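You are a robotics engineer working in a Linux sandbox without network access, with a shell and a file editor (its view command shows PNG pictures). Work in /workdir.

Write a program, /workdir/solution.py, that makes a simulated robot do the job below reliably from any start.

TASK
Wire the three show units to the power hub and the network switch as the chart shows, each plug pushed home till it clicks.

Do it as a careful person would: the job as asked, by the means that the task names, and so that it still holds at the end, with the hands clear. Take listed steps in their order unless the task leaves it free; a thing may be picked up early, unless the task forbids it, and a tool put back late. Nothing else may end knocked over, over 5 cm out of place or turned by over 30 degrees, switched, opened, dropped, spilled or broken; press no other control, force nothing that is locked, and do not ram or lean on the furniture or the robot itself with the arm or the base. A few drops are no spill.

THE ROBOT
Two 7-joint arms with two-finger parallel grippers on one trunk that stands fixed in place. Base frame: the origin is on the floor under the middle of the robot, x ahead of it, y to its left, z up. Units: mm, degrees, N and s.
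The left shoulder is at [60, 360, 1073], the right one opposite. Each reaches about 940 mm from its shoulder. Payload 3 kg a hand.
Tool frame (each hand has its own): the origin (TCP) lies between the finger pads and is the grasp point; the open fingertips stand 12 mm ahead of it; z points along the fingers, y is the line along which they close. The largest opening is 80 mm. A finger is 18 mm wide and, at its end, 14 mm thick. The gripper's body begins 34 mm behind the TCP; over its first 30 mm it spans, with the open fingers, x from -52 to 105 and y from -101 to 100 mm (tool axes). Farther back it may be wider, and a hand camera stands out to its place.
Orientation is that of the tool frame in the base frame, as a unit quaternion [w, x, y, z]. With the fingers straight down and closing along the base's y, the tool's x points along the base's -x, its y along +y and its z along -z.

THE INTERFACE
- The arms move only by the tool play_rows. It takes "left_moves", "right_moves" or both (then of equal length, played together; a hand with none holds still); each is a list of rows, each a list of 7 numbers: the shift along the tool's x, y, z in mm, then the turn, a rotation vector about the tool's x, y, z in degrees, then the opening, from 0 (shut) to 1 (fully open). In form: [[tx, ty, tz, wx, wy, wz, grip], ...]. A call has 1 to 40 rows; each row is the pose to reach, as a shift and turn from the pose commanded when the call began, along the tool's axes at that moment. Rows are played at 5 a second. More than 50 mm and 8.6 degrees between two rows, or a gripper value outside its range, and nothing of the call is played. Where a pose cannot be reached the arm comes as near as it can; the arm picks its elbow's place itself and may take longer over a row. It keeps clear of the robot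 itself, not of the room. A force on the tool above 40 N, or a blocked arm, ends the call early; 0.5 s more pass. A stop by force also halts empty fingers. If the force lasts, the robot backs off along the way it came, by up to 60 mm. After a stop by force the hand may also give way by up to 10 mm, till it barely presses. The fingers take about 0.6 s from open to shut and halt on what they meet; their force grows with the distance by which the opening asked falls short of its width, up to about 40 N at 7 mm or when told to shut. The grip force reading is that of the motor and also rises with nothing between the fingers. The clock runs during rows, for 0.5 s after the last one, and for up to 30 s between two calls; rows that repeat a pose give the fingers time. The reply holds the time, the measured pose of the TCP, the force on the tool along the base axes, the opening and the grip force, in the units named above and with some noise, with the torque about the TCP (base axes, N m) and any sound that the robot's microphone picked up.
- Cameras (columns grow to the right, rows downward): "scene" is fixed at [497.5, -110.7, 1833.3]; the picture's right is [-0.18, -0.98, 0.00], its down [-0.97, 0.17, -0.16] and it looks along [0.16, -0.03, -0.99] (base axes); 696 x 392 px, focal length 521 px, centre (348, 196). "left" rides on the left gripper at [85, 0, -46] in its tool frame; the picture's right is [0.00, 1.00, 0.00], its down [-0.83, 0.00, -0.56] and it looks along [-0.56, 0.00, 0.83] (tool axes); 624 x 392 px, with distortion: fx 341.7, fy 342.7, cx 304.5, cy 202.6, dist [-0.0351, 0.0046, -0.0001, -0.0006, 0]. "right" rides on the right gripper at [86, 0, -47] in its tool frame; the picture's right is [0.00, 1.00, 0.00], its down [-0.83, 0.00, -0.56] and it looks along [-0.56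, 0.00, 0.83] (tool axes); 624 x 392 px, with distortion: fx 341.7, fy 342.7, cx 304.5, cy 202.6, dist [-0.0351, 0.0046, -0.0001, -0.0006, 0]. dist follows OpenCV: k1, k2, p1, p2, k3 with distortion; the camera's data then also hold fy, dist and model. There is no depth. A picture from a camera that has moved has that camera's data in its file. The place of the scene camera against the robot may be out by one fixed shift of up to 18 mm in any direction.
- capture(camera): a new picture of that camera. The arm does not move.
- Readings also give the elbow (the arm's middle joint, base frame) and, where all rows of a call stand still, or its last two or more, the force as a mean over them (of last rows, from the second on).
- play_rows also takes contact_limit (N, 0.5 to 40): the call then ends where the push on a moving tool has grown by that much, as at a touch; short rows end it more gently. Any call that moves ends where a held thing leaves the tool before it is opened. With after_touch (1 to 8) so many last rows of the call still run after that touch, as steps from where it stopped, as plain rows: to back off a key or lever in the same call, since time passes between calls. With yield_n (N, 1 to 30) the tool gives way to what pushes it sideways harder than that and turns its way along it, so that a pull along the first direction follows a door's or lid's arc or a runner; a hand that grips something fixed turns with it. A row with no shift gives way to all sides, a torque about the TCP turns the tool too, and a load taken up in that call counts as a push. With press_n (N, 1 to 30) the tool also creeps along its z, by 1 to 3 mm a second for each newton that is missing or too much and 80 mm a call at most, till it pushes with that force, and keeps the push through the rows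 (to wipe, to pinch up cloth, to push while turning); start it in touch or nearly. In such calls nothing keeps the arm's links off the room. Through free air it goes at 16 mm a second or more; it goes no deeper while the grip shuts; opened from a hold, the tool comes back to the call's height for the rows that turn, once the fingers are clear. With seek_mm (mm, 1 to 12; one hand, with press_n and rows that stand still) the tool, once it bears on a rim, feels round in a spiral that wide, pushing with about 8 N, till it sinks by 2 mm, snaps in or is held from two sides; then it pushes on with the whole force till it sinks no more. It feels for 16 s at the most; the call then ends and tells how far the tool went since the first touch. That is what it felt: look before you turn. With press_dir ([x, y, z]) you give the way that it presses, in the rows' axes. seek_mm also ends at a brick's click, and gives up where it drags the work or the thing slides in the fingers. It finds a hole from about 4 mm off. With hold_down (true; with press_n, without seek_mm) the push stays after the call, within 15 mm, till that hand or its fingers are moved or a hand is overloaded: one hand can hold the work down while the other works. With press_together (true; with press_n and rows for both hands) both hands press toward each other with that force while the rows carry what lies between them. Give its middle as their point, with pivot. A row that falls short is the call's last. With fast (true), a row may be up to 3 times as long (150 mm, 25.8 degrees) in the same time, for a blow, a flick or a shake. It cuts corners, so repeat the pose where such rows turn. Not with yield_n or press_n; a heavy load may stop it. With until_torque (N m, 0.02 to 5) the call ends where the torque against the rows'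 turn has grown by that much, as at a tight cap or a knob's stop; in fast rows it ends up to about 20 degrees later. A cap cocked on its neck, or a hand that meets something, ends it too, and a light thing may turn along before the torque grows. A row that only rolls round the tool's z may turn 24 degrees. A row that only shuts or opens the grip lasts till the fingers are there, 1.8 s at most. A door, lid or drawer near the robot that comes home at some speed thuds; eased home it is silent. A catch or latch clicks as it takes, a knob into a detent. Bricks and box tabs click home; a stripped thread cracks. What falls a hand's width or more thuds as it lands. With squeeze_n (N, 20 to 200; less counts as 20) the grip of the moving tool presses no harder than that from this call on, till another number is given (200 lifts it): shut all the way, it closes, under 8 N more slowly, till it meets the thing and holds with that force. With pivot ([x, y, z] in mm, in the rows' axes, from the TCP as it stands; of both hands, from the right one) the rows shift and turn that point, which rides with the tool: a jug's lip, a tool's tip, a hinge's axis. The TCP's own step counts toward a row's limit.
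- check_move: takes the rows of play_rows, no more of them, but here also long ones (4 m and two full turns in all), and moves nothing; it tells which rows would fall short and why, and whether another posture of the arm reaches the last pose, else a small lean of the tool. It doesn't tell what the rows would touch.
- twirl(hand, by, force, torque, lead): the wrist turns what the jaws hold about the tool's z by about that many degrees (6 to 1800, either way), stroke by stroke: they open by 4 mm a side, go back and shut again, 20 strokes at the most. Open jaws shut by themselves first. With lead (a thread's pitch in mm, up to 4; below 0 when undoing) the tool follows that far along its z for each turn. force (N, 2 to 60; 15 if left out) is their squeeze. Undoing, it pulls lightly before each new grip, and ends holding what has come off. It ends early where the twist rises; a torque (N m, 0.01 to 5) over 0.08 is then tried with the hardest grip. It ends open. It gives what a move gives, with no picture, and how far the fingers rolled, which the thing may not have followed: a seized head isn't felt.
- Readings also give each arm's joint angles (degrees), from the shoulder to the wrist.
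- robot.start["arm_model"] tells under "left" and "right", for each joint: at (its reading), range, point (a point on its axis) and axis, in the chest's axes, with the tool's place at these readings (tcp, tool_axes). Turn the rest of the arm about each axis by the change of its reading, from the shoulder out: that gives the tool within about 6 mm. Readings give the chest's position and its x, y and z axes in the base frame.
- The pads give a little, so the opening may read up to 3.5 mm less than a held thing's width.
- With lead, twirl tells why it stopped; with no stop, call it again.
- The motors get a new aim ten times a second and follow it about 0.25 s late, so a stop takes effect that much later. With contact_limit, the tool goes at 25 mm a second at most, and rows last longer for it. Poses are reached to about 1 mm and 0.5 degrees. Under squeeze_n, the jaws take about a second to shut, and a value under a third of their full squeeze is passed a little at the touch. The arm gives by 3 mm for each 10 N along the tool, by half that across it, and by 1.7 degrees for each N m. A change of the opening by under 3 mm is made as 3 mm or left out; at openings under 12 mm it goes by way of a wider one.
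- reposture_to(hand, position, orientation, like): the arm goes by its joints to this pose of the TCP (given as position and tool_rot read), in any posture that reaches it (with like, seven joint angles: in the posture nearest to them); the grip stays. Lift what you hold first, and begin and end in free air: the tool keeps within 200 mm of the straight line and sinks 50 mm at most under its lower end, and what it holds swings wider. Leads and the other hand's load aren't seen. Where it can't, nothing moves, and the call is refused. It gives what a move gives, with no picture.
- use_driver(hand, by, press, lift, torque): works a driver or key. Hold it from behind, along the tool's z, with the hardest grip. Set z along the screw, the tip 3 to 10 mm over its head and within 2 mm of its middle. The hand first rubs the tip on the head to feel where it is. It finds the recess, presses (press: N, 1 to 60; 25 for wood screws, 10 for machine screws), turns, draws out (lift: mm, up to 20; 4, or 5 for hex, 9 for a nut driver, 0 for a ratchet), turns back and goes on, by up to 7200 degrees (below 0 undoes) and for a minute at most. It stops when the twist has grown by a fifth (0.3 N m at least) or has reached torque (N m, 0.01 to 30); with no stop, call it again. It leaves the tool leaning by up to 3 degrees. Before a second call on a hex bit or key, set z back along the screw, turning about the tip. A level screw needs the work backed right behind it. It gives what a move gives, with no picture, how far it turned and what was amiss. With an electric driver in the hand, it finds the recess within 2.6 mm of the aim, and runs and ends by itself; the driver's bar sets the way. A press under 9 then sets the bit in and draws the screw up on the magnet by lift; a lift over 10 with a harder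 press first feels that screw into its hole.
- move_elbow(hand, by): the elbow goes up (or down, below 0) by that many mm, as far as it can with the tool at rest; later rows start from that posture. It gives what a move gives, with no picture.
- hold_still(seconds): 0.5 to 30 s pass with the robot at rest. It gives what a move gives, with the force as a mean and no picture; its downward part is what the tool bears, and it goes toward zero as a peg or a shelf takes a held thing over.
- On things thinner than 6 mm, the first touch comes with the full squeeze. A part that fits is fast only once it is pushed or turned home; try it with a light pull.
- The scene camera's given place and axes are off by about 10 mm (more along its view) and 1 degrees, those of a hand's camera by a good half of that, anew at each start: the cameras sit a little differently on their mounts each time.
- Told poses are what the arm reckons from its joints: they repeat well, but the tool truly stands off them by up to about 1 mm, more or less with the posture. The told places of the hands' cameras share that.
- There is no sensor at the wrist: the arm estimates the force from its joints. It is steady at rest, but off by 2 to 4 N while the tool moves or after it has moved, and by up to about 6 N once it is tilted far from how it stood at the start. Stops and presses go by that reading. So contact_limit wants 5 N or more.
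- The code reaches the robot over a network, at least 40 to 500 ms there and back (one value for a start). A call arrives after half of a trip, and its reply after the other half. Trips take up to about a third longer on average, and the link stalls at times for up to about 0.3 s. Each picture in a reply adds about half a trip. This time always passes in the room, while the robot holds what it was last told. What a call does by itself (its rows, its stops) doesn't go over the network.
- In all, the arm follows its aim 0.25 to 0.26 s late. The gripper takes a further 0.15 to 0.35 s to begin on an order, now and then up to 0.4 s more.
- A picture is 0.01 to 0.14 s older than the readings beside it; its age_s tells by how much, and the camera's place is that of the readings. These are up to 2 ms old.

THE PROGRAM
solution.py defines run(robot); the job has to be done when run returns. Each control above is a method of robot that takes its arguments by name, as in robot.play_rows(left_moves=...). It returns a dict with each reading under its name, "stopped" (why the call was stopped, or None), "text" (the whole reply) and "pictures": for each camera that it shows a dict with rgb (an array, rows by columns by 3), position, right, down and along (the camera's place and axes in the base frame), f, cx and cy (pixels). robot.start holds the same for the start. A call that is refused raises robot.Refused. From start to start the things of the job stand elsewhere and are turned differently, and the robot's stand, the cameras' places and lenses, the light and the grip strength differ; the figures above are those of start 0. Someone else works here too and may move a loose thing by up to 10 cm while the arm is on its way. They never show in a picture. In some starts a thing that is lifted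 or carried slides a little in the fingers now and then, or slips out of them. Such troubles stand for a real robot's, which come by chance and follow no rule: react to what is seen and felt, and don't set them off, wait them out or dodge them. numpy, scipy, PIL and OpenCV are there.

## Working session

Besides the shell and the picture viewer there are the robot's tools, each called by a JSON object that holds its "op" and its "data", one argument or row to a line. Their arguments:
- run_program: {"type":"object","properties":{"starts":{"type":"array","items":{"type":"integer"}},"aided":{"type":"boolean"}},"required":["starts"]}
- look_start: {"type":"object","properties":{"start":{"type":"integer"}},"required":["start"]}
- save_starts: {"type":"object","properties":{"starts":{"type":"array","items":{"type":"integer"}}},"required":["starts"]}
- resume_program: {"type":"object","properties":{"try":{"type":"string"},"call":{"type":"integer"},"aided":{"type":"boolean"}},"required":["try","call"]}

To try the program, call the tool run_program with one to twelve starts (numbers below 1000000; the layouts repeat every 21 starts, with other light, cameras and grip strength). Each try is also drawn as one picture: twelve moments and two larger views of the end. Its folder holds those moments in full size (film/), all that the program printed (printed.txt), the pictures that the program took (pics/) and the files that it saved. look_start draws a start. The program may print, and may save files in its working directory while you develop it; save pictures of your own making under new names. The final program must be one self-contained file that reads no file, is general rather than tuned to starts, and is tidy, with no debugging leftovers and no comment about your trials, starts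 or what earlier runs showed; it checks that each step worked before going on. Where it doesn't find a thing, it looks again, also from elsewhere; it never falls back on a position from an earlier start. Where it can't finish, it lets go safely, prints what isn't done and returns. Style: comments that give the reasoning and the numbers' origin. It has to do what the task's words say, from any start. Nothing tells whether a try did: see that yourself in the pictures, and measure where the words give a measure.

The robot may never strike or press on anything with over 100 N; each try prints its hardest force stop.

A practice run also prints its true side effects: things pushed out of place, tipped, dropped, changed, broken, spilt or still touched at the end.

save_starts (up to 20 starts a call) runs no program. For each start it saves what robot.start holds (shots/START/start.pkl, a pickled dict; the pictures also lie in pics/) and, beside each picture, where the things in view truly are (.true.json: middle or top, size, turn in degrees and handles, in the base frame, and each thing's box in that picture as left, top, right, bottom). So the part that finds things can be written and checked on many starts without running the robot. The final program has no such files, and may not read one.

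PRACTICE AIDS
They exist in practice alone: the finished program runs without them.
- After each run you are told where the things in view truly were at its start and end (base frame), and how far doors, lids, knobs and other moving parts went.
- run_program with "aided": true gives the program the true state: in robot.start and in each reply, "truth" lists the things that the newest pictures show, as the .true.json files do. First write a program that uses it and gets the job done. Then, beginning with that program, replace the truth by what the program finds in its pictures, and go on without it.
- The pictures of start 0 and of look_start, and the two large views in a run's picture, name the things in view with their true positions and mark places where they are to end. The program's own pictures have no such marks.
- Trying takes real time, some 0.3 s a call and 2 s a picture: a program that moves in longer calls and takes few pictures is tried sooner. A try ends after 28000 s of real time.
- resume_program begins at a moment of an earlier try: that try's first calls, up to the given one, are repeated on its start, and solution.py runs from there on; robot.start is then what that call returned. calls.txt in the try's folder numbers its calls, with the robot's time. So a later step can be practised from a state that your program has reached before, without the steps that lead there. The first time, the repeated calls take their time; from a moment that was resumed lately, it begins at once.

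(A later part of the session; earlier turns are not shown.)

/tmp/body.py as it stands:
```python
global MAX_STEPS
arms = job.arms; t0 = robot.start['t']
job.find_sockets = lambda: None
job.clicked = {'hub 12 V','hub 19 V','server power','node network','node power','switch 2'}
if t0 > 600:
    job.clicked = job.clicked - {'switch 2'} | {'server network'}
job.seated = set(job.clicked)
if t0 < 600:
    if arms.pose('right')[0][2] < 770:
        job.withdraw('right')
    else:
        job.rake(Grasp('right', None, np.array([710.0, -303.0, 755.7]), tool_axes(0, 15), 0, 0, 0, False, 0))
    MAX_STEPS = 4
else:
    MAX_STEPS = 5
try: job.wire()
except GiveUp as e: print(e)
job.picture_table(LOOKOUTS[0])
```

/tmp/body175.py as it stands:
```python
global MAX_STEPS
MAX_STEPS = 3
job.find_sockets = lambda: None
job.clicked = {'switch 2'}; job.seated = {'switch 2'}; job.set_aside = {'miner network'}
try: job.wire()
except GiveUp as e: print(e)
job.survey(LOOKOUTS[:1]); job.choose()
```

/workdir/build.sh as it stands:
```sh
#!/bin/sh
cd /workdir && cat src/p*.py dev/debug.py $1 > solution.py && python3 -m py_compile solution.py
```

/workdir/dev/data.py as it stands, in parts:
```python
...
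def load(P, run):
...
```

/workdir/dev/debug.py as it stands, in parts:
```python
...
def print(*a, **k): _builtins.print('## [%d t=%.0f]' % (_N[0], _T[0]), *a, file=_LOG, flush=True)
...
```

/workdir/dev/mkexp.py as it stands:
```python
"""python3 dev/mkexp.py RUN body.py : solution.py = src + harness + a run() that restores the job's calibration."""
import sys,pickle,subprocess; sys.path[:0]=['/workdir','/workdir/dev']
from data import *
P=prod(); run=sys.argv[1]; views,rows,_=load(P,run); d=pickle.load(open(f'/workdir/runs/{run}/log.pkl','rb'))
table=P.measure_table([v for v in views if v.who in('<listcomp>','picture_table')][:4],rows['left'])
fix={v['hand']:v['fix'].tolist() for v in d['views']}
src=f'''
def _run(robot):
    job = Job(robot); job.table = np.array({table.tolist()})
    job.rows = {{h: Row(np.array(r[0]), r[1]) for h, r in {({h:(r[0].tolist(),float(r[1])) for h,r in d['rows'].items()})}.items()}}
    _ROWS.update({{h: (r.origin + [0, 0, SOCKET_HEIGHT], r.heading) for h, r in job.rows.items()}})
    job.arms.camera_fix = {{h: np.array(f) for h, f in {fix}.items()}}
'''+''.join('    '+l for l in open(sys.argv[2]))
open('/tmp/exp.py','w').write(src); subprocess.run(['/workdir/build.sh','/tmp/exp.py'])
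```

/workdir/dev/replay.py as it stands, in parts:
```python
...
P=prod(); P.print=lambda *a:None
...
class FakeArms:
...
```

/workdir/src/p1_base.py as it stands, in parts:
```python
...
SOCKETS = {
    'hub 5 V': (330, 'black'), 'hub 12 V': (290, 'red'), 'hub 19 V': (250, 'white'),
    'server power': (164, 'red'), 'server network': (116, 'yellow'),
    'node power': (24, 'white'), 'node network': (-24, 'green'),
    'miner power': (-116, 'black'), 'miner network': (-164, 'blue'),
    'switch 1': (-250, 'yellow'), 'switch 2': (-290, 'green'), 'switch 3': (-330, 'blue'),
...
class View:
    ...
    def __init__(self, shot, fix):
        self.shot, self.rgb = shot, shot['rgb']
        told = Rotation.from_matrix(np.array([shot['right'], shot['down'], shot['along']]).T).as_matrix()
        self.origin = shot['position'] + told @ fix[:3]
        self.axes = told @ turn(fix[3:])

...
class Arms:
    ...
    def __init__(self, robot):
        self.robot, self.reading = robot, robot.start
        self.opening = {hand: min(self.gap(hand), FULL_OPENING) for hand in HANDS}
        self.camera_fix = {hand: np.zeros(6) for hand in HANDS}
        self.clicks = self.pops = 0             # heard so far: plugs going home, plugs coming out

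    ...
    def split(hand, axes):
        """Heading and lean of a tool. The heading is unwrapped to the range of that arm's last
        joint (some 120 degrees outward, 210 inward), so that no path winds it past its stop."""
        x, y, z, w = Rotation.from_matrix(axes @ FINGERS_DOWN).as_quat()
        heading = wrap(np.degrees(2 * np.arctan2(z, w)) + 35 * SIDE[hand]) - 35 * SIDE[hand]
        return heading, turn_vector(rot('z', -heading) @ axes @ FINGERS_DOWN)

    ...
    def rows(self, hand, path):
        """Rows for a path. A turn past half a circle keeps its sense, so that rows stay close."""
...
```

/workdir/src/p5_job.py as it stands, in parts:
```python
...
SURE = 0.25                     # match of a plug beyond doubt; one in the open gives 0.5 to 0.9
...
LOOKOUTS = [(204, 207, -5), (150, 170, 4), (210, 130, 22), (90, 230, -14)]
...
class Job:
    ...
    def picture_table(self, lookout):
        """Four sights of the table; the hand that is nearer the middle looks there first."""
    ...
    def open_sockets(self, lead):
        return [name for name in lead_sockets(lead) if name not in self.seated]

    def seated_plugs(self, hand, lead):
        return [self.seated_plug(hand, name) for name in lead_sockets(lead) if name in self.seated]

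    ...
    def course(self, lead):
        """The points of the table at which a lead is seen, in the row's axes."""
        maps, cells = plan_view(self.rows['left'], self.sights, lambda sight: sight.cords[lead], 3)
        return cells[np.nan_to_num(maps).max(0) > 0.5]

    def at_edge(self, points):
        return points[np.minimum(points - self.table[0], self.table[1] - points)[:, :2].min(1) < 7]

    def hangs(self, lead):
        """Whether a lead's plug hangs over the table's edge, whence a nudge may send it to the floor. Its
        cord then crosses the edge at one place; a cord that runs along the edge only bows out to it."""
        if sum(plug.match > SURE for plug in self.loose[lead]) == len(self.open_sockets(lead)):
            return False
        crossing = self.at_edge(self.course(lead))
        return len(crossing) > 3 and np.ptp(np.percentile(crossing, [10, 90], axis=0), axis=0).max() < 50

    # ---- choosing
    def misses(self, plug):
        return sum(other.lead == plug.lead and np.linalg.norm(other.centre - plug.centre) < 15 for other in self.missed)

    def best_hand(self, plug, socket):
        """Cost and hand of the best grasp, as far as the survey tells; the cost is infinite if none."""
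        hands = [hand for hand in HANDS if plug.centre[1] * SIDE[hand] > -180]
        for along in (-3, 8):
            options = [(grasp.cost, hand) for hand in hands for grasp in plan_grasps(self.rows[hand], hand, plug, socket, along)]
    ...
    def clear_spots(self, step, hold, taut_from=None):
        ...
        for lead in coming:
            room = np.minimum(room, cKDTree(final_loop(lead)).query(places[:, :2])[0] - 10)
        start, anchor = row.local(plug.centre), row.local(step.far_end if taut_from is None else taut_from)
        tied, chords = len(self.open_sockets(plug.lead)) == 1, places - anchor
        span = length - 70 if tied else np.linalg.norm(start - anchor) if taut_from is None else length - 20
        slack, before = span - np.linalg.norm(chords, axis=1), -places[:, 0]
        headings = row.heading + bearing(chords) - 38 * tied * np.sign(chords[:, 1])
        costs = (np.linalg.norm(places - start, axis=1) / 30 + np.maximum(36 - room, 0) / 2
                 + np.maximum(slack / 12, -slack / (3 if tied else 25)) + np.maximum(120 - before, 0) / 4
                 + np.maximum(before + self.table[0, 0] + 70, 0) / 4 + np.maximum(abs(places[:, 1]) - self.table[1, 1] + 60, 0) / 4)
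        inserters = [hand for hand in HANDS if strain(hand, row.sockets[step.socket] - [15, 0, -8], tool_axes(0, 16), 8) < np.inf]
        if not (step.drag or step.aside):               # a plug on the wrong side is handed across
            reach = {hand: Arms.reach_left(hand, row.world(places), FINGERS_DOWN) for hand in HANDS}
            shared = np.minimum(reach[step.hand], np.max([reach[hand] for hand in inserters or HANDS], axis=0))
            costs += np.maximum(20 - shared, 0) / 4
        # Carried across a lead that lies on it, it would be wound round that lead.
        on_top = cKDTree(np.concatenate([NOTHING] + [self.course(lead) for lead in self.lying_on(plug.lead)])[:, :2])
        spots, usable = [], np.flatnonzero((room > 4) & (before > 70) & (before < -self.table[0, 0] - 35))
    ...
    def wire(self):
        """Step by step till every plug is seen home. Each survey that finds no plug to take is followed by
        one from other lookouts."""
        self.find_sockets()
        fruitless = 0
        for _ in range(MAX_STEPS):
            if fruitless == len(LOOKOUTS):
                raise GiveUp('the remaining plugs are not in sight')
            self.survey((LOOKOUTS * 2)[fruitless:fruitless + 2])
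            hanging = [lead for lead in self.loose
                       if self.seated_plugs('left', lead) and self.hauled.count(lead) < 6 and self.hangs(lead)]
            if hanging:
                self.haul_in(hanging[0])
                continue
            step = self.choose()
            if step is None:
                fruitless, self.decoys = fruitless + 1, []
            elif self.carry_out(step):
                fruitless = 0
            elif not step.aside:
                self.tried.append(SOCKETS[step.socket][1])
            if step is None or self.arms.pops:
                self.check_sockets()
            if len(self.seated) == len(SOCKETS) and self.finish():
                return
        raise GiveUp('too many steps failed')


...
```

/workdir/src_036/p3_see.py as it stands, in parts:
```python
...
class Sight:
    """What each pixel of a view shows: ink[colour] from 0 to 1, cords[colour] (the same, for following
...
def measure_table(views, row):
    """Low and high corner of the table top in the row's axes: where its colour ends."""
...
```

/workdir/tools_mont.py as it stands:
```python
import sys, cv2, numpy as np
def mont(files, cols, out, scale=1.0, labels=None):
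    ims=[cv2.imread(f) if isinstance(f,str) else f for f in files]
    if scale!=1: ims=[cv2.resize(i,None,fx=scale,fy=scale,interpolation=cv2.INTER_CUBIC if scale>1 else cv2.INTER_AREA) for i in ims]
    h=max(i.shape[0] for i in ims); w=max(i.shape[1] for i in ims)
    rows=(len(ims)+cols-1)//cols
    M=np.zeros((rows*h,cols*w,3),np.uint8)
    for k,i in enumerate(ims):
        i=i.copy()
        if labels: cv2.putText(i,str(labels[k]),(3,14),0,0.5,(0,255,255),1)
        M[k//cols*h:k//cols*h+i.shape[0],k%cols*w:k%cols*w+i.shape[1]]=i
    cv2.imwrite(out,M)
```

```bash
cd /workdir && sed -n 200,370p src/p3_see.py; cat src/p2_row.py
```

```text
    trials = [fit.refine(Plug(guess.lead, start, guess.heading, guess.tilt, roll), [2, 2, 2, 8, 8, 15 * network], 120)
              for start in starts for roll in ((0, 90, 180, -90) if network else (0,))]
    plug = max(trials, key=lambda trial: trial[0])[1]
    for _ in range(2):
        _, plug = fit.refine(plug, [1, 1, 1, 3, 3, 6 * network, 0.3], 250)
    # Cords that cross can look like a plug, but one that would stick in the table.
    lowest = plug.centre[2] - plug.tip * abs(plug.axes[2, 0]) - row.table
    apart = all(np.linalg.norm(plug.centre - other.centre) > 12 for other in seated)
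    return plug if plug.match > least_match and lowest > -3 and apart else None


def is_there(sights, plug):
    """Whether all sights show something along a seated plug's axis, and of its colour; its cord may bend
    it a little. Shade takes up to half the ink from a white or black plug, so merely hiding the table
    counts as well."""
    line = grid(np.arange(-40, -5, 2), [-1, 0, 1], [0])
    probes = np.array([plug.centre + 12 * plug.axes[:, 0] + line @ attitude(plug.heading + aside, up).T
                       for aside, up in product(range(-20, 21, 5), (-10, -5, 0, 5, 10))])
    shares = []
    for sight in sights:
        clear = sight.view.sample((~sight.hidden).astype(np.float32), probes) > 0.99
        if clear.sum(1).min() > 9:
            likeness = sight.view.sample((sight.ink[plug.lead] + 1 - sight.bare) / 2, probes)
            shares.append((likeness * clear).sum(1) / clear.sum(1))
    return bool(shares) and np.min(shares, axis=0).max() > 0.45


def plan_view(row, sights, layer, height):
    """layer(sight) seen from above, on a level plane at 2 mm a cell; NaN where no sight shows it.
    Returns one map for each sight, and the cells in the row's axes."""
    xs, ys = np.arange(-340, 101, 2), np.arange(-640, 641, 2)
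    cells = grid(xs, ys, [height]).reshape(len(xs), len(ys), 3)
    points = row.world(cells)
    return np.array([np.where(s.view.shows(points), s.view.sample(layer(s).astype(np.float32), points), np.nan)
                     for s in sights]), cells


def measure_table(views, row):
    """Low and high corner of the table top in the row's axes: where its colour ends."""
    before_row = np.array([[-180, -380, 0], [0, 380, 0]], float)
    maps, cells = plan_view(row, [Sight(view, row, before_row) for view in views], lambda s: s.bare, 0)
    bare, x, y = np.nan_to_num(maps).max(0), cells[:, 0, 0], cells[0, :, 1]
    beyond_x = x[(np.median(bare[:, abs(y) < 380], axis=1) < 0.3) & (x < -180)]
    beyond_y = y[(np.median(bare[(x > -180) & (x < -30)], axis=0) < 0.3) & (abs(y) > 380)]
    return np.array([[beyond_x.max(initial=x[0]) + 5, beyond_y[beyond_y < 0].max(initial=y[0]) + 5, 0],
                     [150, beyond_y[beyond_y > 0].min(initial=y[-1]) - 5, 0]])


def spot_plugs(sights, row, lead, seated, decoys):
    """Plugs of a lead that lie on the table, best first. A plug is the thickest part of its lead;
    each thick spot is tried against the plug's outline. Seated plugs are passed over, and a find
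    at one of the decoy places counts for less."""
    found = []
    maps, cells = plan_view(row, sights, lambda s: s.ink[lead], 6)
    for sight, ink in zip(sights, maps):
        thickness = cv2.GaussianBlur(np.nan_to_num(ink), (0, 0), 2.0)
        for _ in range(5):
            _, peak, _, (column, line) = cv2.minMaxLoc(thickness)
            if peak < 0.35:
                break
            cv2.circle(thickness, (column, line), 14, 0, -1)
            plug = fit_flat(sight, lead, row.world(cells[line, column]))
            if plug and all(np.linalg.norm(np.subtract(*sight.view.project(np.array([plug.centre, other.centre])))) > 25
                            for other in seated):
                plug.match -= 0.3 * sum(np.linalg.norm(plug.centre - place) < 18 for place in decoys)
                found.append(plug)
    plugs = []
    for plug in sorted(found, key=lambda plug: -plug.match):
        twin = any(np.linalg.norm(plug.centre - other.centre) < 30 + 40 * (abs(wrap(plug.heading - other.heading)) < 45)
                   for other in plugs)
        if plug.match > 0 and not twin:
            plugs.append(plug)
    return plugs


def fit_flat(sight, lead, place):
    """The best plug lying flat near place, from a single sight; None unless it is seen whole."""
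    fit = PlugFit([sight], lead, place)
    if not fit.sights:
        return None
    heading = max(range(0, 360, 15), key=lambda h: fit.score(Plug(lead, place, h), -0.4)[0])
    trials = [fit.refine(Plug(lead, place, heading + half), [3, 3, 0, 8], 45)[1] for half in (0, 180)]
    for plug in trials:                                            # the cord leaves at the back only
        fan = np.array([grid([30, 36, 42], [0], [0]) @ attitude(plug.heading + a).T for a in range(-20, 21, 4)])
        ahead, behind = (sight.view.sample(sight.ink[lead], plug.centre + k * fan).max(0).mean() for k in (1, -1))
        plug.match += 0.4 * (behind - ahead - 1)
    plug = max(trials, key=lambda plug: plug.match)
    return plug if sight.view.shows(plug.centre + grid([-32, 26], [0], [0]) @ plug.axes.T).all() else None


def crossing_leads(sight, lead):
    """The leads that lie across a lead: each of them fills a break in its colour. The pieces are joined
    by the shortest bridges, of up to 80 pixels: a shallow crossing, or the length of a plug. They are
    thinned first, which drops the pale edges of other leads and makes a bridge start mid-cord."""
    mask = cv2.erode((sight.cords[lead] > 0.5).astype(np.uint8), np.ones((3, 3)))
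    count, labels, stats, _ = cv2.connectedComponentsWithStats(mask)
    pieces = [np.argwhere(labels == label) for label in range(1, count) if stats[label, 2:4].max() > 26]
    bridges = []
    for i, j in combinations(range(len(pieces)), 2):
        gaps, nearest = cKDTree(pieces[j]).query(pieces[i])
        bridges.append((gaps.min(), i, j, np.linspace(pieces[i][gaps.argmin()], pieces[j][nearest[gaps.argmin()]], 15)))
    found, groups = set(), np.arange(len(pieces))
    for gap, i, j, line in sorted(bridges, key=lambda bridge: bridge[0]):
        if gap < 80 and groups[i] != groups[j]:
            groups[groups == groups[j]] = groups[i]
            pixels = tuple(line[2:-2].round().astype(int).T)
            # A network plug's tip passes for white, and shade for black, so these two count less.
            share, colour = max((sight.cords[colour][pixels].mean() * (0.6 if colour in ('white', 'black') else 1), colour)
                                for colour in LEADS if colour != lead)
            if share > 0.13 and np.mean(sight.bare[pixels] * (1 - sight.cords['black'][pixels])) < 0.3:
                found.add(colour)
    return found


def cord_points(sights, colour, floor, counts=lambda points: True):
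    """Points along the middle of a cord, over some points of a floor. A point of space holds the cord if
    two sights or more show it and all find its colour; the middle of each upright run of them is taken."""
    heights, inks, shown = np.arange(-10.0, 33.0, 1.5), [], 0
    points = floor[:, None] + heights[:, None] * UP
    for sight in sights:
        clear = sight.view.sample((~sight.hidden).astype(np.float32), points)
        inks.append(np.maximum(sight.view.sample(sight.ink[colour], points), 1 - clear))
        shown = shown + clear
    filled = np.min(inks, axis=0) * (shown > 1.5) * counts(points)
    weight = filled.sum(1)
    return (floor + np.outer(filled @ heights / np.maximum(weight, 1e-6), UP))[weight > 1.5]


def measure_cord(sights, guess):
    """The piece of a cord that lies beside a guessed one, both as plug-like poses; None if it is not seen."""
    floor = grid(np.arange(-14, 15, 2), np.arange(-30, 31, 1.5), [7]) @ guess.axes.T
    cord = cord_points(sights, guess.lead, guess.centre + floor)
    if len(cord) < 12:
        return None
    way = np.linalg.svd(cord - cord.mean(0))[2][0]
    return Plug(guess.lead, cord.mean(0), bearing(way * (way @ guess.axes[:, 0])))


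def trace_cord(sights, plug, table):
    """The cord behind a plug, as pieces 6 mm apart: distance from the plug's middle, and the piece as
    a plug-like pose. Each piece takes the direction that best suits the next 18 mm."""
    evidence = [np.ascontiguousarray(sight.evidence(plug.lead)[..., OWN], np.float32) for sight in sights]
    bends = grid(np.arange(-20, 21, 2.5), np.arange(-15, 16, 5))
    point, heading, tilt, pieces = plug.centre - 22 * plug.axes[:, 0], plug.heading, plug.tilt, []
    for distance in range(28, 130, 6):
        ways = np.array([attitude(heading + aside, tilt + up)[:, 0] for aside, up in bends])
        probes = point - ways[:, None] * np.arange(3, 19, 3)[:, None]
        probes[..., 2] = np.maximum(probes[..., 2], table + 1.5)
        votes = sum(sight.view.sample(each, probes).mean(1) for sight, each in zip(sights, evidence))
        best = np.argmax(votes - 0.01 * abs(bends).sum(1) - 0.01 * abs(tilt + bends[:, 1]))
        if votes[best] < 0.3:
            break
        point, heading, tilt = probes[best, 1], heading + bends[best, 0], tilt + bends[best, 1]
        pieces.append((distance, Plug(plug.lead, point, heading, 0.0, plug.roll)))
    return pieces


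def other_cords(sights, plug, behind):
    """Points along the middle of other leads' cords round a plug, to behind mm behind it."""
    floor = grid(np.arange(-behind, 37, 2), np.arange(-behind / 2 - 10, behind / 2 + 11, 1.5), [0])
    floor = plug.centre + floor @ attitude(plug.heading).T
    # The plug's own tip looks white in the light and black in the shade; a clip looks white.
    pale_from = {'white': 8 if plug.lead in POWER else -6, 'black': 8}

    def foreign(colour, points):
        along, aside, _ = np.moveaxis((points - plug.centre) @ plug.axes, -1, 0)
        own = (along < plug.tip + 6) & (abs(aside) < (5 if plug.lead in POWER else 9))
        return ~(own & (along > pale_from.get(colour, np.inf)))

    return np.concatenate([cord_points(sights, colour, floor, partial(foreign, colour))
                           for colour in LEADS if colour != plug.lead])

# ------------------------------------------------------------- finding the sockets, calibration
class Row:
    """The row of boxes as one arm finds it (the arms' told poses differ by a millimetre or two).
    Its axes: into the sockets, to the left along the row, up. Its origin: on the table, below the
    middle of the line of sockets."""

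    def __init__(self, middle, heading=0.0, shifts=None):
        self.heading, self.axes = heading, rot('z', heading)
        self.origin = np.asarray(middle, float) - SOCKET_HEIGHT * UP
        self.table = self.origin[2]
        shifts = np.zeros((len(SOCKETS), 3)) if shifts is None else shifts
        self.sockets = {name: self.world([0, offset, SOCKET_HEIGHT]) + shift
                        for (name, (offset, _)), shift in zip(SOCKETS.items(), shifts)}

    def world(self, local):
        return self.origin + np.asarray(local, float) @ self.axes.T

    def local(self, points):
        return (points - self.origin) @ self.axes


def socket_template(name, pitch):
    """How a socket looks from ahead, at pitch mm a pixel: a dark hole in a grey bezel."""
    steps = np.arange(-round(11.5 / pitch), round(11.5 / pitch) + 1) * pitch
    y, z = np.meshgrid(steps, -steps)

    def inside(distance):
        return np.clip(0.5 - distance / max(0.8, 2 * pitch), 0, 1)

    if SOCKETS[name][1] in POWER:
        bezel, hole = inside(np.hypot(y, z) - 8.6), inside(np.hypot(y, z) - 3.0)
    else:
        bezel = inside(np.maximum(abs(y) - 10.0, abs(z) - 8.5))
        hole = np.maximum(inside(np.maximum(abs(y) - 6.3, abs(z) - 4.3)),
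                          inside(np.maximum(abs(y) - 2.3, abs(z - 6.3) - 0.8)))   # the clip's notch
    face = 1.8 if name.startswith('server') else 0.3           # only the server is lighter than it
    return (face * (1 - bezel) + bezel * (1 - hole) + 0.25 * hole).astype(np.float32)


def front_picture(view, points):
    """Brightness at points. Blue is left out: in it, the switch is as bright as its bezels."""
    return view.sample(view.rgb, points)[..., :2].mean(-1).astype(np.float32)


def find_row(view):
    """Search upright planes ahead of the camera for the pattern of the twelve sockets.
    Returns the sum of their matches and the middle of the pattern."""
    best = (0.0, None)
    for ahead in np.arange(150.0, 480.0, 6.0):
        ys, zs = np.arange(800.0, -801.0, -1.0), view.origin[2] - np.arange(120.0, 460.0)
        points = np.stack(np.broadcast_arrays(view.origin[0] + ahead, ys[None], zs[:, None]), -1)
        picture = front_picture(view, points)
        picture[::2, ::2] += 6                                  # keeps blank areas from matching
        matches, total = {}, 0.0
        for name, (offset, lead) in SOCKETS.items():
            kind = (lead in POWER, name.startswith('server'))
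            if kind not in matches:
                match = cv2.matchTemplate(picture, socket_template(name, 1.0), cv2.TM_CCOEFF_NORMED)
                matches[kind] = cv2.dilate(np.maximum(match - 0.4, 0) / 0.6, np.ones((3, 5)))
            total = total + matches[kind][:, 330 - offset:matches[kind].shape[1] - 330 - offset]
        _, score, _, (column, row) = cv2.minMaxLoc(total)
        if score > best[0]:
            best = (score, points[row + 12, column + 342])       # + half a template, + half the row
    return best


def find_socket(view, row, name, radius):
    """The pixel of a socket that lies within radius of where it is expected, or None."""
    pitch, centre = 0.25, row.sockets[name]
    sight = centre - view.origin
    steps = np.arange(-round((11.5 + radius) / pitch), round((11.5 + radius) / pitch) + 1) * pitch
    corners = centre + grid([0], [-12, 12], [-12, 12]) @ row.axes.T
    if sight @ row.axes[:, 0] < 0.5 * np.linalg.norm(sight) or not view.shows(corners).all():
        return None
    picture = front_picture(view, centre - steps[None, :, None] * row.axes[:, 1] - steps[:, None, None] * UP)
    match = cv2.matchTemplate(picture, socket_template(name, pitch), cv2.TM_CCOEFF_NORMED)
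    _, score, _, (column, line) = cv2.minMaxLoc(match)
    if score < 0.75 or not (0 < column < len(match) - 1 and 0 < line < len(match) - 1):
        return None
    middle = (len(match) - 1) / 2
    return view.project(centre - (column - middle) * pitch * row.axes[:, 1] - (line - middle) * pitch * UP)


def adjust(views, row, fix, radius):
    """Fit the camera's mount error and the row's pose to the sockets seen in all views.
    Returns the row, the camera's fix and how many sightings agree with them within 0.6 mm."""
    seen = []
    for view in views:
        current = View(view.shot, fix)
        found = {name: find_socket(current, row, name, radius) for name in SOCKETS}
        found = {name: pixel for name, pixel in found.items() if pixel is not None}
        if found:
            seen.append((view.shot, list(found), np.array(list(found.values()))))

    def unpack(x):
        return Row(x[6:9], x[9], np.repeat(x[10:].reshape(5, 3), [3, 2, 2, 2, 3], axis=0))

    def misses(x):
        trial, result = unpack(x), [np.zeros((0, 2))]
        for shot, names, pixels in seen:
            view, points = View(shot, x[:6]), np.array([trial.sockets[name] for name in names])
            result.append((view.project(points) - pixels) * ((points - view.origin) @ view.axes[:, 2:]) / shot['f'])
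        return np.concatenate(result)

    def residuals(x):
        # Sightings are good to about 0.3 mm. The mount is told to about 6 mm and 0.6 degrees,
        # and a single box may stand a little off the row.
        return np.concatenate([misses(x).ravel() / 0.3, x[:3] / 8, x[3:6] / 0.8, (x[6:9] - start[6:9]) / 30,
                               x[9:10] / 5, x[10:] / 0.5])

    start = np.concatenate([fix, row.origin + SOCKET_HEIGHT * UP, [row.heading], np.zeros(15)])
    x = least_squares(residuals, start, loss='soft_l1', x_scale='jac').x
    return unpack(x), x[:6], int(np.sum(np.linalg.norm(misses(x), axis=1) < 0.6))


def locate_row(arms):
    """The middle of the sockets as each hand first sees it, from the start's height. The two
    findings must agree; if they do not, the hands look again from other places."""
    height = np.mean([arms.pose(hand)[0][2] for hand in HANDS])
    for x, y, drop in ((570, 190, 50), (600, 260, 80), (520, 150, 60), (480, 300, 30)):
        arms.travel({hand: (np.array([x, y * SIDE[hand], max(height - drop, 980.0)]), tool_axes(0, 12))
                     for hand in HANDS})
        found = {hand: find_row(arms.look(hand)) for hand in HANDS}
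        scores, middles = zip(*found.values())
        if min(scores) > 2.0 and np.linalg.norm(middles[0] - middles[1]) < 45:
            return dict(zip(HANDS, middles))
    raise GiveUp('the row of boxes was not found')


def calibrate(arms, hand, middle):
    """Look at the sockets with the hand turned about all three axes, which tells the camera's place
    on the hand. Poses: before the faces, outward, above the table; heading, pitch, roll."""
    far = [(140, 230, 170, 0, 15, 0), (120, 300, 140, -30, 15, 0), (120, 150, 140, 35, 10, 0)]
    near = [(70, 120, 105, -15, 20, 0), (85, 150, 105, 0, 22, -20), (85, 230, 105, 0, 22, 20),
            (55, 230, 95, 0, 0, 0), (50, 290, 85, 0, 15, 0)]
    spare = [(100, 200, 120, 20, 15, 10), (100, 260, 120, -20, 5, -10), (60, 170, 90, 0, 15, 0),
             (130, 100, 130, 0, 20, 0)]
    side, row, views = SIDE[hand], Row(middle), []
    for batch, radii in ((far, (14, 5)), (near, (7, 3)), (spare, (7, 3))):
        for before, outward, above, heading, pitch, roll in batch:
            arms.go(hand, (row.world([-before, side * outward, above]),
                           tool_axes(row.heading + side * heading, pitch, side * roll)))
            views.append(arms.look(hand))
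        for radius in radii:
            row, arms.camera_fix[hand], agreeing = adjust(views, row, arms.camera_fix[hand], radius)
        if batch is not far and agreeing >= 24:
            return row
    raise GiveUp(f'the {hand} camera could not be calibrated')
```

```bash
cd /workdir && ./build.sh && grep -n "haul_in\|hanging_cord" runs/*/log.txt | awk -F: '{print $1}' | uniq -c; python3 dev/steps.py 036_start219 | cut -c1-170 | head -60
```

```text
      3 runs/021_start175/log.txt
      6 runs/024_start191/log.txt
     15 runs/024_start209/log.txt
      2 runs/025_start209/log.txt
      2 runs/026_start209/log.txt
      3 runs/027_start209/log.txt
      4 runs/030_start209/log.txt
      6 runs/032_start175/log.txt
      4 runs/033_start175/log.txt
      3 runs/036_start219/log.txt
== 036_start219
  49 R yellow[662 -209 743] h-98 m0.67 -> switch 1 ASIDE | z745.1 t-0.8 r1 m0.68 | p9 r-4 w14.0 q3.1 D c0.7 gap13.1 lay_down
  79 L white[551 170 743] h119 m0.10 -> hub 19 V | z747.8 t-3.3 r0 m0.26 | p7 r-0 w10.2 q5.0 D c3.3 gap9.0 touch:push_home nosnap nosnap lay_down
 114 L yellow[732 252 743] h76 m0.52 -> server network ASIDE | z743.1 t-1.1 r3 m0.72 | p3 r-14 w14.0 q0.4 D c2.7 gap13.4 lay_down
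 144 L red[765 426 743] h88 m0.82 -> hub 12 V DRAG | z743.2 t0.6 r0 m0.86 | p11 r0 w10.2 q4.4 D c0.0 gap9.0 draw_out SNAP
 175 R black[636 -276 743] h-88 m0.70 -> miner power | z745.3 t1.0 r0 m0.71 | p5 r8 w10.2 q2.7 D c1.1 gap9.0 SNAP lay_down
 233 L red[661 78 743] h-58 m0.74 -> server power | z742.4 t2.4 r0 m0.43 | p-14 r8 w10.2 q0.9 move c14.8 gap9.0 lay_down
 263 L red[607 76 743] h-95 m0.85 -> server power | z743.2 t0.6 r0 m0.84 | p11 r-0 w10.2 q4.4 D c0.0 gap9.0 SNAP
 293 R black[685 -479 743] h-59 m0.79 -> hub 5 V | z744.6 t1.2 r0 m0.74 | p11 r0 w10.2 q3.7 move c10.0 gap9.0 lay_down
 323 R black[598 -481 743] h-64 m0.69 -> hub 5 V | z744.8 t1.0 r0 m0.73 | p11 r-0 w10.2 q3.9 move c10.0 gap9.0 lay_down
 353 R black[599 -483 743] h-66 m0.64 -> hub 5 V | z744.9 t1.4 r0 m0.73 | p11 r-0 w10.2 q3.9 move c10.0 gap9.0 lay_down
 383 R black[600 -479 743] h-63 m0.67 -> hub 5 V | z745.1 t0.8 r0 m0.73 | p11 r-0 w10.2 q4.2 move c10.0 gap9.0 lay_down
 413 R black[597 -484 743] h-64 m0.67 -> hub 5 V | z745.0 t1.4 r0 m0.73 | p11 r0 w10.2 q4.0 move c10.0 gap9.0 lay_down
 443 R blue[661 -388 743] h-123 m0.79 -> switch 3 DRAG | z745.5 t-1.7 r3 m0.82 | p8 r0 w14.0 q5.0 D c0.6 gap13.1 draw_out SNAP
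 474 R green[778 -251 743] h-46 m0.33 -> switch 2 cinf | z745.7 t2.5 r96 m0.64 | p19 r16 w11.5 q-1.7 move c13.8 gap12.8
 500 R green[780 -263 743] h-43 m0.34 -> switch 2 cinf | z745.7 t2.3 r98 m0.64 | p15 r0 w0.0 q0.0 rake c1.4 rake
 530 R green[785 -252 743] h-50 m0.39 -> switch 2 cinf | z748.4 t2.1 r39 m0.68 | p22 r-0 w4.4 q2.7 move c14.5 gap3.5 lay_down
 564 R blue[592 -106 743] h92 m0.88 -> miner network | z746.3 t-9.0 r-2 m0.83 | p1 r-0 w14.0 q5.0 D c0.0 gap13.1 SNAP
 594 R green[654 -319 743] h-93 m0.49 -> switch 2 DRAG | z747.5 t-1.6 r27 m0.77 | p8 r11 w14.0 q3.2 D c0.9 gap13.1 draw_out thud SNAP
 621 R green[682 -32 743] h47 m0.68 -> node network | z746.1 t-0.9 r15 m0.84 | p9 r4 w14.0 q4.1 D c0.2 gap13.4 SNAP
 645 R black[646 -261 743] h-118 m0.56 -> hub 5 V | z744.9 t0.3 r0 m0.64 | p10 r-0 w10.2 q4.2 move c12.1 gap9.0 lay_down
 669 R black[602 -443 743] h-110 m0.61 -> hub 5 V | z744.9 t1.1 r0 m0.70 | p11 r0 w10.2 q4.0 move c10.0 gap9.0 lay_down
 692 L yellow[630 249 743] h120 m0.61 -> server network | z743.3 t-2.2 r1 m0.67 | p2 r-0 w14.0 q1.5 D c3.4 gap13.1 SNAP
 716 R yellow[624 -216 743] h-143 m0.49 -> switch 1 cinf | z745.9 t-0.6 r8 m0.63 | p-16 r-8 w4.4 q2.1 move c13.3 gap3.5 lay_down
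 748 R yellow[576 -257 743] h167 m0.62 -> switch 1 | z746.1 t3.9 r-3 m0.58 | p14 r0 w14.0 q4.6 D c0.0 gap13.1 SNAP
 774 R black[606 -425 743] h-114 m0.73 -> hub 5 V | z746.1 t-1.6 r0 m0.69 | p8 r0 w10.2 q5.0 move c10.0 gap9.0 lay_down
 798 R black[602 -456 743] h-111 m0.58 -> hub 5 V | z746.5 t-3.0 r0 m0.72 | p7 r-0 w10.2 q5.0 move c10.0 gap9.0 lay_down
 821 L white[570 11 743] h-93 m0.86 -> node power | z743.4 t-0.3 r0 m0.76 | p10 r-0 w10.2 q4.8 D c0.2 gap9.0 SNAP
 845 L white[586 290 743] h113 m0.85 -> hub 19 V | z744.3 t1.0 r0 m0.72 | p11 r-0 w10.2 q5.0 D c0.9 gap9.0 SNAP
 869 R black[600 -456 743] h-114 m0.60 -> hub 5 V | z746.5 t-2.7 r0 m0.73 | p7 r-0 w10.2 q5.0 move c10.0 gap9.0 lay_down
 892 R black[599 -457 743] h-115 m0.63 -> hub 5 V | z746.5 t-2.5 r0 m0.72 | p8 r0 w10.2 q5.0 move c10.0 gap9.3 lay_down
 915 R black[602 -465 743] h-111 m0.61 -> hub 5 V | z746.4 t-4.2 r0 m0.73 | p6 r0 w10.2 q5.0 move c10.0 gap9.0 lay_down
 938 R black[633 -471 743] h-99 m0.58 -> hub 5 V | z745.6 t-1.1 r0 m0.71 | p9 r0 w10.2 q5.0 move c10.0 gap9.3 lay_down
 961 R black[600 -461 743] h-114 m0.65 -> hub 5 V | z746.1 t-2.8 r0 m0.73 | p7 r-0 w10.2 q5.0 move c10.0 gap9.0 lay_down
 984 R black[600 -462 743] h-113 m0.61 -> hub 5 V | z746.1 t-4.2 r0 m0.74 | p6 r-0 w10.2 q5.0 move c10.0 gap9.0 lay_down
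1007 R black[596 -456 743] h-113 m0.59 -> hub 5 V | z746.6 t-2.1 r0 m0.72 | p8 r0 w10.2 q5.0 move c10.0 gap9.0 lay_down
1030 R black[601 -458 743] h-111 m0.58 -> hub 5 V | z746.2 t-2.4 r0 m0.72 | p8 r-0 w10.2 q5.0 move c10.0 gap9.3 lay_down
1053 R black[600 -463 743] h-108 m0.57 -> hub 5 V | z745.9 t-1.5 r0 m0.71 | p8 r-0 w10.2 q5.0 move c10.0 gap9.3 lay_down
1076 R black[603 -465 743] h-111 m0.61 -> hub 5 V | z746.5 t-4.4 r0 m0.74 | p6 r-0 w10.2 q5.0 move c10.0 gap9.0 lay_down
1099 R black[634 -475 743] h-99 m0.55 -> hub 5 V | z745.9 t-2.0 r0 m0.71 | p8 r0 w10.2 q5.0 move c10.0 gap9.0 lay_down
[1116 t=2088] Stopped: too many steps failed. Not plugged in: hub 5 V
[1117 t=2091] END real 2598 cpu 224
```

```bash
cd /workdir/dev && cat data.py | head -30; python3 t32.py 036_start219:293 036_start219:323 036_start219:645 036_start219:869 && cat > t40.py <<'E'
"""hangs() for each lead at surveys that preceded a haul."""
from replay import *
for a in sys.argv[1:]:
    run,n=a.split(':'); n=int(n); views,rows,_=load(P,run)
    J=P.Job.__new__(P.Job); arms=P.Arms; P.Arms=lambda r:FakeArms(); P.Job.__init__(J,None); P.Arms=arms; J.rows=rows
    first=[v for v in views if v.who in('<listcomp>','picture_table')][:4]; J.table=P.measure_table(first,rows['left'])
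    O=[]
    for v in reversed([v for v in views if v.n<=n]):
        if v.who not in('<listcomp>','picture_table'):
            if O: break
            continue
        O.insert(0,v)
    J.sights=[P.Sight(v,rows[v.hand],J.table) for v in O]
    for lead in P.LEADS:
        c=J.at_edge(J.course(lead))
        if len(c)>3: print(a,len(O),lead,len(c),np.ptp(np.percentile(c,[10,90],axis=0),axis=0), np.ptp(c,axis=0))
E
grep -n -m1 -B6 "haul_in\|hanging_cord" ../runs/036_start219/log.txt ../runs/032_start175/log.txt ../runs/030_start209/log.txt ../runs/024_start191/log.txt | cut -c1-130
```

```text
"""Load a run's views with the production classes."""
import pickle, glob, os, sys, numpy as np, cv2
from PIL import Image
def prod(parts=('p1_base','p2_row','p3_see','p4_plan','p5_job')):
    g = {'__name__': 'prod'}
    import types
    m = types.ModuleType('prod'); sys.modules['prod'] = m
    for p in parts:
        f = f'/workdir/src/{p}.py'
        if os.path.exists(f): exec(compile(open(f).read(), f, 'exec'), m.__dict__)
    return m
def load(P, run):
    d = pickle.load(open(f'/workdir/runs/{run}/log.pkl', 'rb'))
    pics = [f for f in sorted(glob.glob(f'/workdir/runs/{run}/pics/*.png'), key=lambda f: int(os.path.basename(f).split('_')[0])) if not os.path.basename(f).startswith('000')]
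    pics = pics[len(pics) - len(d["views"]):]
    views = []
    for v, f in zip(d['views'], pics):
        shot = dict(v['shot'], rgb=np.array(Image.open(f).convert('RGB')))
        w = P.View(shot, v['fix']); w.__dict__.update({k: v[k] for k in ('hand', 'tool', 'gap', 'who', 'truth', 'tag', 'n')}); w.file = f
        views.append(w)
    rows = {h: P.Row(*r) for h, r in d['rows'].items()}
    return views, rows, d.get('extra')
../runs/036_start219/log.txt-225-208 pic right look_closely
../runs/036_start219/log.txt-226-209 look_closely right  t 411.0 [515.2, -52.8, 842.4] F [1.9, -0.4, 0.3] gap 80.0  Jr66,24,-29,0,
../runs/036_start219/log.txt-227-210 pic right look_closely
../runs/036_start219/log.txt-228-211 touch_down right  t 412.9 [539.8, -12.9, 793.1] F [-0.2, 0.3, 2.4] gap 12.8  Jr49,33,-12,22,6
../runs/036_start219/log.txt-229-212 touch_down right  t 414.3 [541.5, -11.1, 775.5] F [0.9, 0.3, 1.4] gap 12.8  Jr48,36,-10,23,60
../runs/036_start219/log.txt-230-213 touch_down right {'contact_limit': 8} t 417.3 [544.2, -8.5, 754.7] F [0.1, 0.3, 2.3] gap 12.8
../runs/036_start219/log.txt:231:214 haul_in right  t 418.9 [544.2, -8.5, 754.7] F [0.1, 0.3, 2.1] gap 2.2  Jr47,39,-9,24,59
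--
../runs/032_start175/log.txt-8-8 pic left picture_table
../runs/032_start175/log.txt-9-9 pic right picture_table
../runs/032_start175/log.txt-10-10 picture_table left+right  t 520.4 [648.2, 190.7, 909.4] F [0.9, -0.4, 1.0] gap 80.0  Jl39,23,-2
../runs/032_start175/log.txt-11-11 pic left picture_table
../runs/032_start175/log.txt-12-12 pic right picture_table
../runs/032_start175/log.txt-13-13 park left  t 528.5 [595.7, 474.1, 947.2] F [-1.0, 0.2, -0.7] gap 80.0  Jl22,14,-34,9,-18
../runs/032_start175/log.txt:14:14 haul_in right  t 530.6 [567.8, -193.9, 841.7] F [0.5, 1.9, 1.7] gap 79.4  Jr57,25,-37,27,-12
--
../runs/030_start209/log.txt-8-8 pic left picture_table
../runs/030_start209/log.txt-9-9 pic right picture_table
../runs/030_start209/log.txt-10-10 picture_table left+right  t 627.3 [651.2, 324.8, 909.6] F [0.5, 0.8, -0.5] gap 80.0  Jl32,21,-2
../runs/030_start209/log.txt-11-11 pic left picture_table
../runs/030_start209/log.txt-12-12 pic right picture_table
../runs/030_start209/log.txt-13-13 park left  t 632.4 [597.7, 326.3, 945.9] F [-1.1, -1.0, 0.7] gap 80.0  Jl34,12,-31,8,-2
../runs/030_start209/log.txt:14:14 haul_in right  t 634.1 [566.1, -144.8, 843.3] F [-0.4, 0.4, 1.1] gap 79.6  Jr74,34,-50,43,-0
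--
../runs/024_start191/log.txt-549-496 pic left picture_table
../runs/024_start191/log.txt-550-497 pic right picture_table
../runs/024_start191/log.txt-551-498 picture_table left+right  t 873.0 [650.7, 138.0, 910.0] F [-1.4, -2.2, -0.6] gap 79.8 
../runs/024_start191/log.txt-552-499 pic left picture_table
../runs/024_start191/log.txt-553-500 pic right picture_table
../runs/024_start191/log.txt-554-501 park right  t 876.3 [595.6, -425.2, 947.8] F [0.2, 0.8, -0.8] gap 80.1 
../runs/024_start191/log.txt:555:502 haul_in left  t 879.2 [553.2, 70.9, 841.7] F [1.2, -1.5, -0.2] gap 79.8 
```

View /workdir/v/a.png

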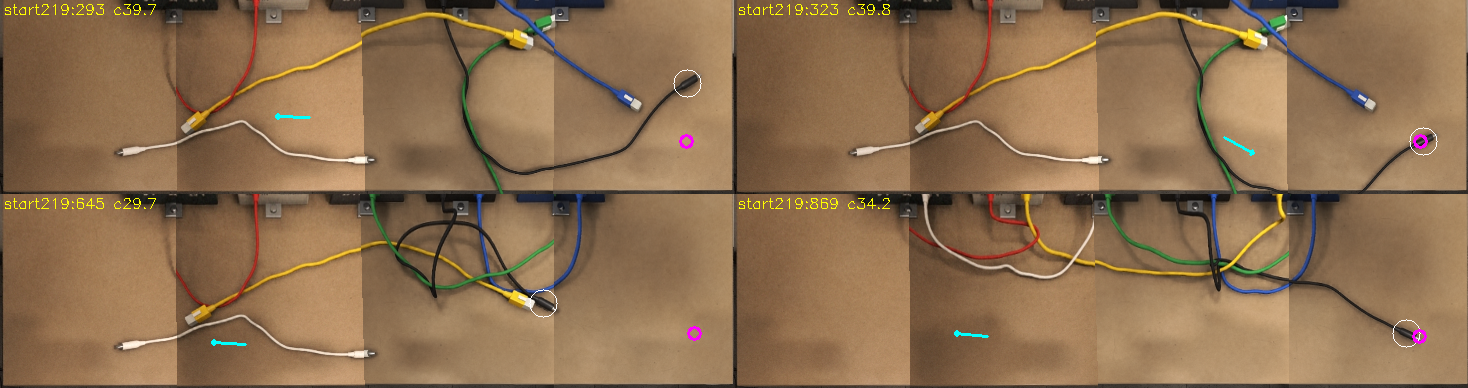

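```bash
cd /workdir && python3 - <<'E'
p='src/p5_job.py'; s=open(p).read()
old='''                 + np.maximum(slack / 12, -slack / (3 if tied else 25)) + np.maximum(120 - before, 0) / 4
'''
new='''                 + np.max([slack / 12, (slack - 120) / 4, -slack / (3 if tied else 25)], axis=0) + np.maximum(120 - before, 0) / 4
'''
assert old in s; s=s.replace(old,new); open(p,'w').write(s)
E
cd dev; python3 t32.py 036_start219:293 036_start219:323 036_start219:645 036_start219:869; python3 t40.py 036_start219:206 032_start175:12 030_start209:12 024_start191:500 024_start209:322
```

```text
036_start219:206 8 white 28 [ 4. 16.  0.] [ 4. 22.  0.]
036_start219:206 8 black 22 [  4.  145.8   0. ] [  4. 150.   0.]
036_start219:206 8 green 37 [ 4.  19.6  0. ] [ 6. 30.  0.]
032_start175:12 8 black 6 [4. 5. 0.] [4. 6. 0.]
032_start175:12 8 green 16 [4. 8. 0.] [ 4. 10.  0.]
030_start209:12 8 black 4 [2.8 1.4 0. ] [4. 2. 0.]
030_start209:12 8 green 16 [4. 8. 0.] [ 4. 10.  0.]
024_start191:500 8 white 25 [ 4.  54.4  0. ] [ 4. 60.  0.]
024_start191:500 8 yellow 16 [ 4. 10.  0.] [ 4. 16.  0.]
024_start209:322 8 black 16 [87.  0.  0.] [140. 514.   0.]
024_start209:322 8 green 21 [ 6. 10.  0.] [ 6. 10.  0.]
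```

View /workdir/v/a.png

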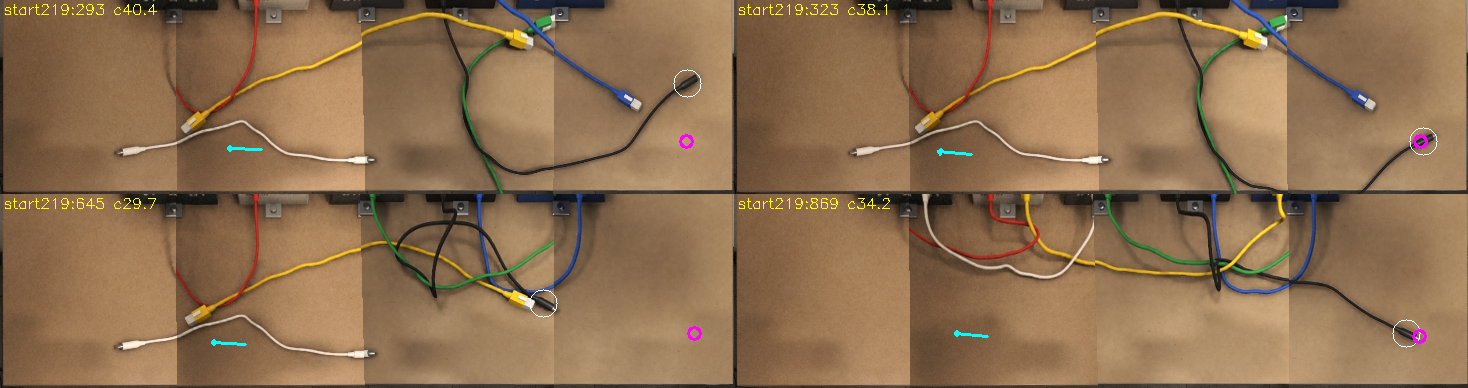

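```bash
cd /workdir && python3 - <<'E'
p='src/p5_job.py'; s=open(p).read()
old=s[s.index("    def hangs(self, lead):"):s.index("    # ---- choosing")]
new='''    def hangs(self, lead, spread=50):
        """Whether a lead's plug hangs over the table's edge, whence a nudge may send it to the floor. Its
        cord then crosses the edge within spread mm; one that runs along the edge may only bow out to it."""
        if sum(plug.match > SURE for plug in self.loose[lead]) == len(self.open_sockets(lead)):
            return False
        crossing = self.at_edge(self.course(lead))
        return len(crossing) > 3 and np.ptp(np.percentile(crossing, [10, 90], axis=0), axis=0).max() < spread

'''
s=s.replace(old,new)
old='''            hanging = [lead for lead in self.loose
                       if self.seated_plugs('left', lead) and self.hauled.count(lead) < 6 and self.hangs(lead)]
'''
new='''            hanging = [lead for lead in self.loose if self.seated_plugs('left', lead) and self.hauled.count(lead) < 6
                       and self.hangs(lead, np.inf if fruitless else 50)]
'''
assert old in s; s=s.replace(old,new); open(p,'w').write(s)
E
cat > /tmp/body219.py <<'E'
global MAX_STEPS
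MAX_STEPS = 5
job.find_sockets = lambda: None
job.clicked = set(SOCKETS) - {'hub 5 V'}; job.seated = set(job.clicked)
try: job.wire()
except GiveUp as e: print(e)
job.picture_table(LOOKOUTS[0])
E
python3 dev/mkexp.py 036_start219 /tmp/body219.py; python3 dev/seg.py 036_start219 858-870 | cut -c1-150; sed -n 858,866p runs/036_start219/calls.txt | cut -c1-120; cat /tmp/body175b.py
```

```text
858 pick left cl16 [602.3 258.0 821.2] F [0.5 -0.1 1.9] gap 9.0  Jl59,38,-47,29,108
859 push_home left cl14 [760.5 251.3 780.5] F [-0.9 0.3 1.7] gap 9.0  Jl20,49,-12,15,0
860 push_home left cl10 [771.3 251.1 781.7] F [-1.8 -0.1 1.2] gap 9.0  Jl20,50,-12,15,1
861 press left {'seek_mm': 5 'press_n': 27} [781.8 250.6 781.8] F [-3.1 -0.4 1.4] gap 9.0 ['the left tool went since the first touch: [7.9 0.1 0.3]' '
862 let_go left  [782.0 250.7 780.6] F [-0.8 -0.1 0.6] gap 22.1  Jl20,52,-13,14,1
863 withdraw left  [778.3 250.5 848.2] F [-0.6 0.6 0.8] gap 22.1  Jl21,44,-14,12,2
864 picture_table left+right  [595.3 140.4 944.1] F [-0.1 0.5 1.6] gap 79.7  Jl35,17,-13,7,17 Jr68,60,-88,61,-46
867 picture_table left+right  [593.7 424.1 945.4] F [0.0 0.6 0.9] gap 79.7  Jl18,11,-25,5,-10 Jr90,64,-86,65,-17
## [869 t=1672] step right black[600.8 -456.5 743.2] h-114 t0.0 r0 m0.60 -> hub 5 V c10.3
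870 look_closely right  [652.5 -475.5 843.2] F [2.1 -0.9 1.1] gap 80.0  Jr57,82,-81,73,68

858 1649.9 s play_rows
859 1658.2 s play_rows
860 1659.6 s play_rows
861 1663.6 s play_rows
862 1665.0 s play_rows
863 1666.6 s play_rows
864 1668.4 s play_rows
865 1668.5 s capture
866 1668.7 s capture
arms = job.arms
job.clicked = {'switch 2'}; job.seated = {'switch 2'}
job.survey(LOOKOUTS[:1])
job.park = lambda h: arms.travel({'left': (np.array([600., 400., 960.]), tool_axes(-90, 55))})
go = arms.go; grip = arms.grip
def spy(hand, *p, **k):
    if len(p) == 3 and k.get('contact_limit') == 14:
        for q in p[:2]: go(hand, q, **k); arms.look('left')
        p = p[2:]
    r = go(hand, *p, **k)
    arms.look('left')
    return r
def spygrip(*a, **k):
    r = grip(*a, **k); arms.look('left'); return r
arms.go = spy; arms.grip = spygrip
job.haul_in('green')
```

{"op": "resume_program", "data": {
  "try": "036_start219",
  "call": 863
}}

```text
start 219: the program ran to its end; ended at 1905 s after 130 calls; force stops 0; side effects: none; picture: runs/037_start219/film.png
truly, at the start (base frame, mm): red power lead middle [763.0, 249.0, 743.0]; red power plug middle [767.0, 427.0, 745.0], turned -1.0 degrees; red power plug middle [758.0, 71.0, 745.0], turned 179.0 degrees; blue network lead middle [739.0, -229.0, 770.0]; blue network plug middle [661.0, -385.0, 747.0], turned 159.0 degrees; blue network plug middle [837.0, -88.0, 810.0], turned -39.0 degrees; white power lead middle [642.0, 177.0, 743.0]; white power plug middle [648.0, -7.0, 745.0], turned -167.0 degrees; white power plug middle [667.0, 361.0, 745.0], turned -11.0 degrees; yellow network lead middle [704.0, 43.0, 743.0]; yellow network plug middle [746.0, 297.0, 746.0], turned -9.0 degrees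; yellow network plug middle [662.0, -211.0, 746.0], turned 170.0 degrees; black power lead middle [634.0, -107.0, 743.0]; black power plug middle [607.0, 184.0, 745.0], turned 23.0 degrees; black power plug middle [631.0, -402.0, 745.0], turned -177.0 degrees; green network lead middle [620.0, -125.0, 745.0]
truly, at the end (base frame, mm): red power lead middle [722.0, 188.0, 761.0]; red power plug middle [788.0, 290.0, 774.0], turned -90.0 degrees; red power plug middle [788.0, 164.0, 774.0], turned -89.0 degrees; blue network lead middle [702.0, -245.0, 757.0]; blue network plug middle [789.0, -330.0, 775.0], turned -90.0 degrees; blue network plug middle [789.0, -164.0, 775.0], turned -90.0 degrees; white power lead middle [713.0, 143.0, 762.0]; white power plug middle [788.0, 24.0, 774.0], turned 91.0 degrees; white power plug middle [788.0, 250.0, 774.0], turned 89.0 degrees; yellow network lead middle [720.0, -64.0, 760.0]; yellow network plug middle [789.0, 116.0, 775.0], turned -91.0 degrees; yellow network plug middle [789.0, -250.0, 775.0], turned -91.0 degrees; black power lead middle [714.0, 78.0, 767.0]; black power plug middle [788.0, 329.0, 774.0], turned -87.0 degrees; black power plug middle [788.0, -116.0, 774.0], turned -90.0 degrees; green network lead middle [720.0, -130.0, 765.0]
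```

```bash
cd /workdir && python3 dev/steps.py 037_start219 | cut -c1-170; python3 dev/mkexp.py 019_start175 /tmp/body175.py; cat /tmp/body175.py | head -3
```

```text
== 037_start219
   6 R black[600 -456 743] h-115 m0.60 -> hub 5 V | z746.2 t-2.0 r0 m0.72 | p8 r-0 w10.2 q5.0 move c10.0 gap9.0 lay_down
  30 L black[596 170 743] h122 m0.52 -> hub 5 V | z743.7 t2.1 r0 m0.63 | p12 r0 w10.2 q4.6 D c3.4 gap9.0 SNAP press_again nosnap nosnap nosnap nosnap nosnap nosnap
[130 t=1905] END real 2201 cpu 7
global MAX_STEPS
MAX_STEPS = 3
job.find_sockets = lambda: None
```

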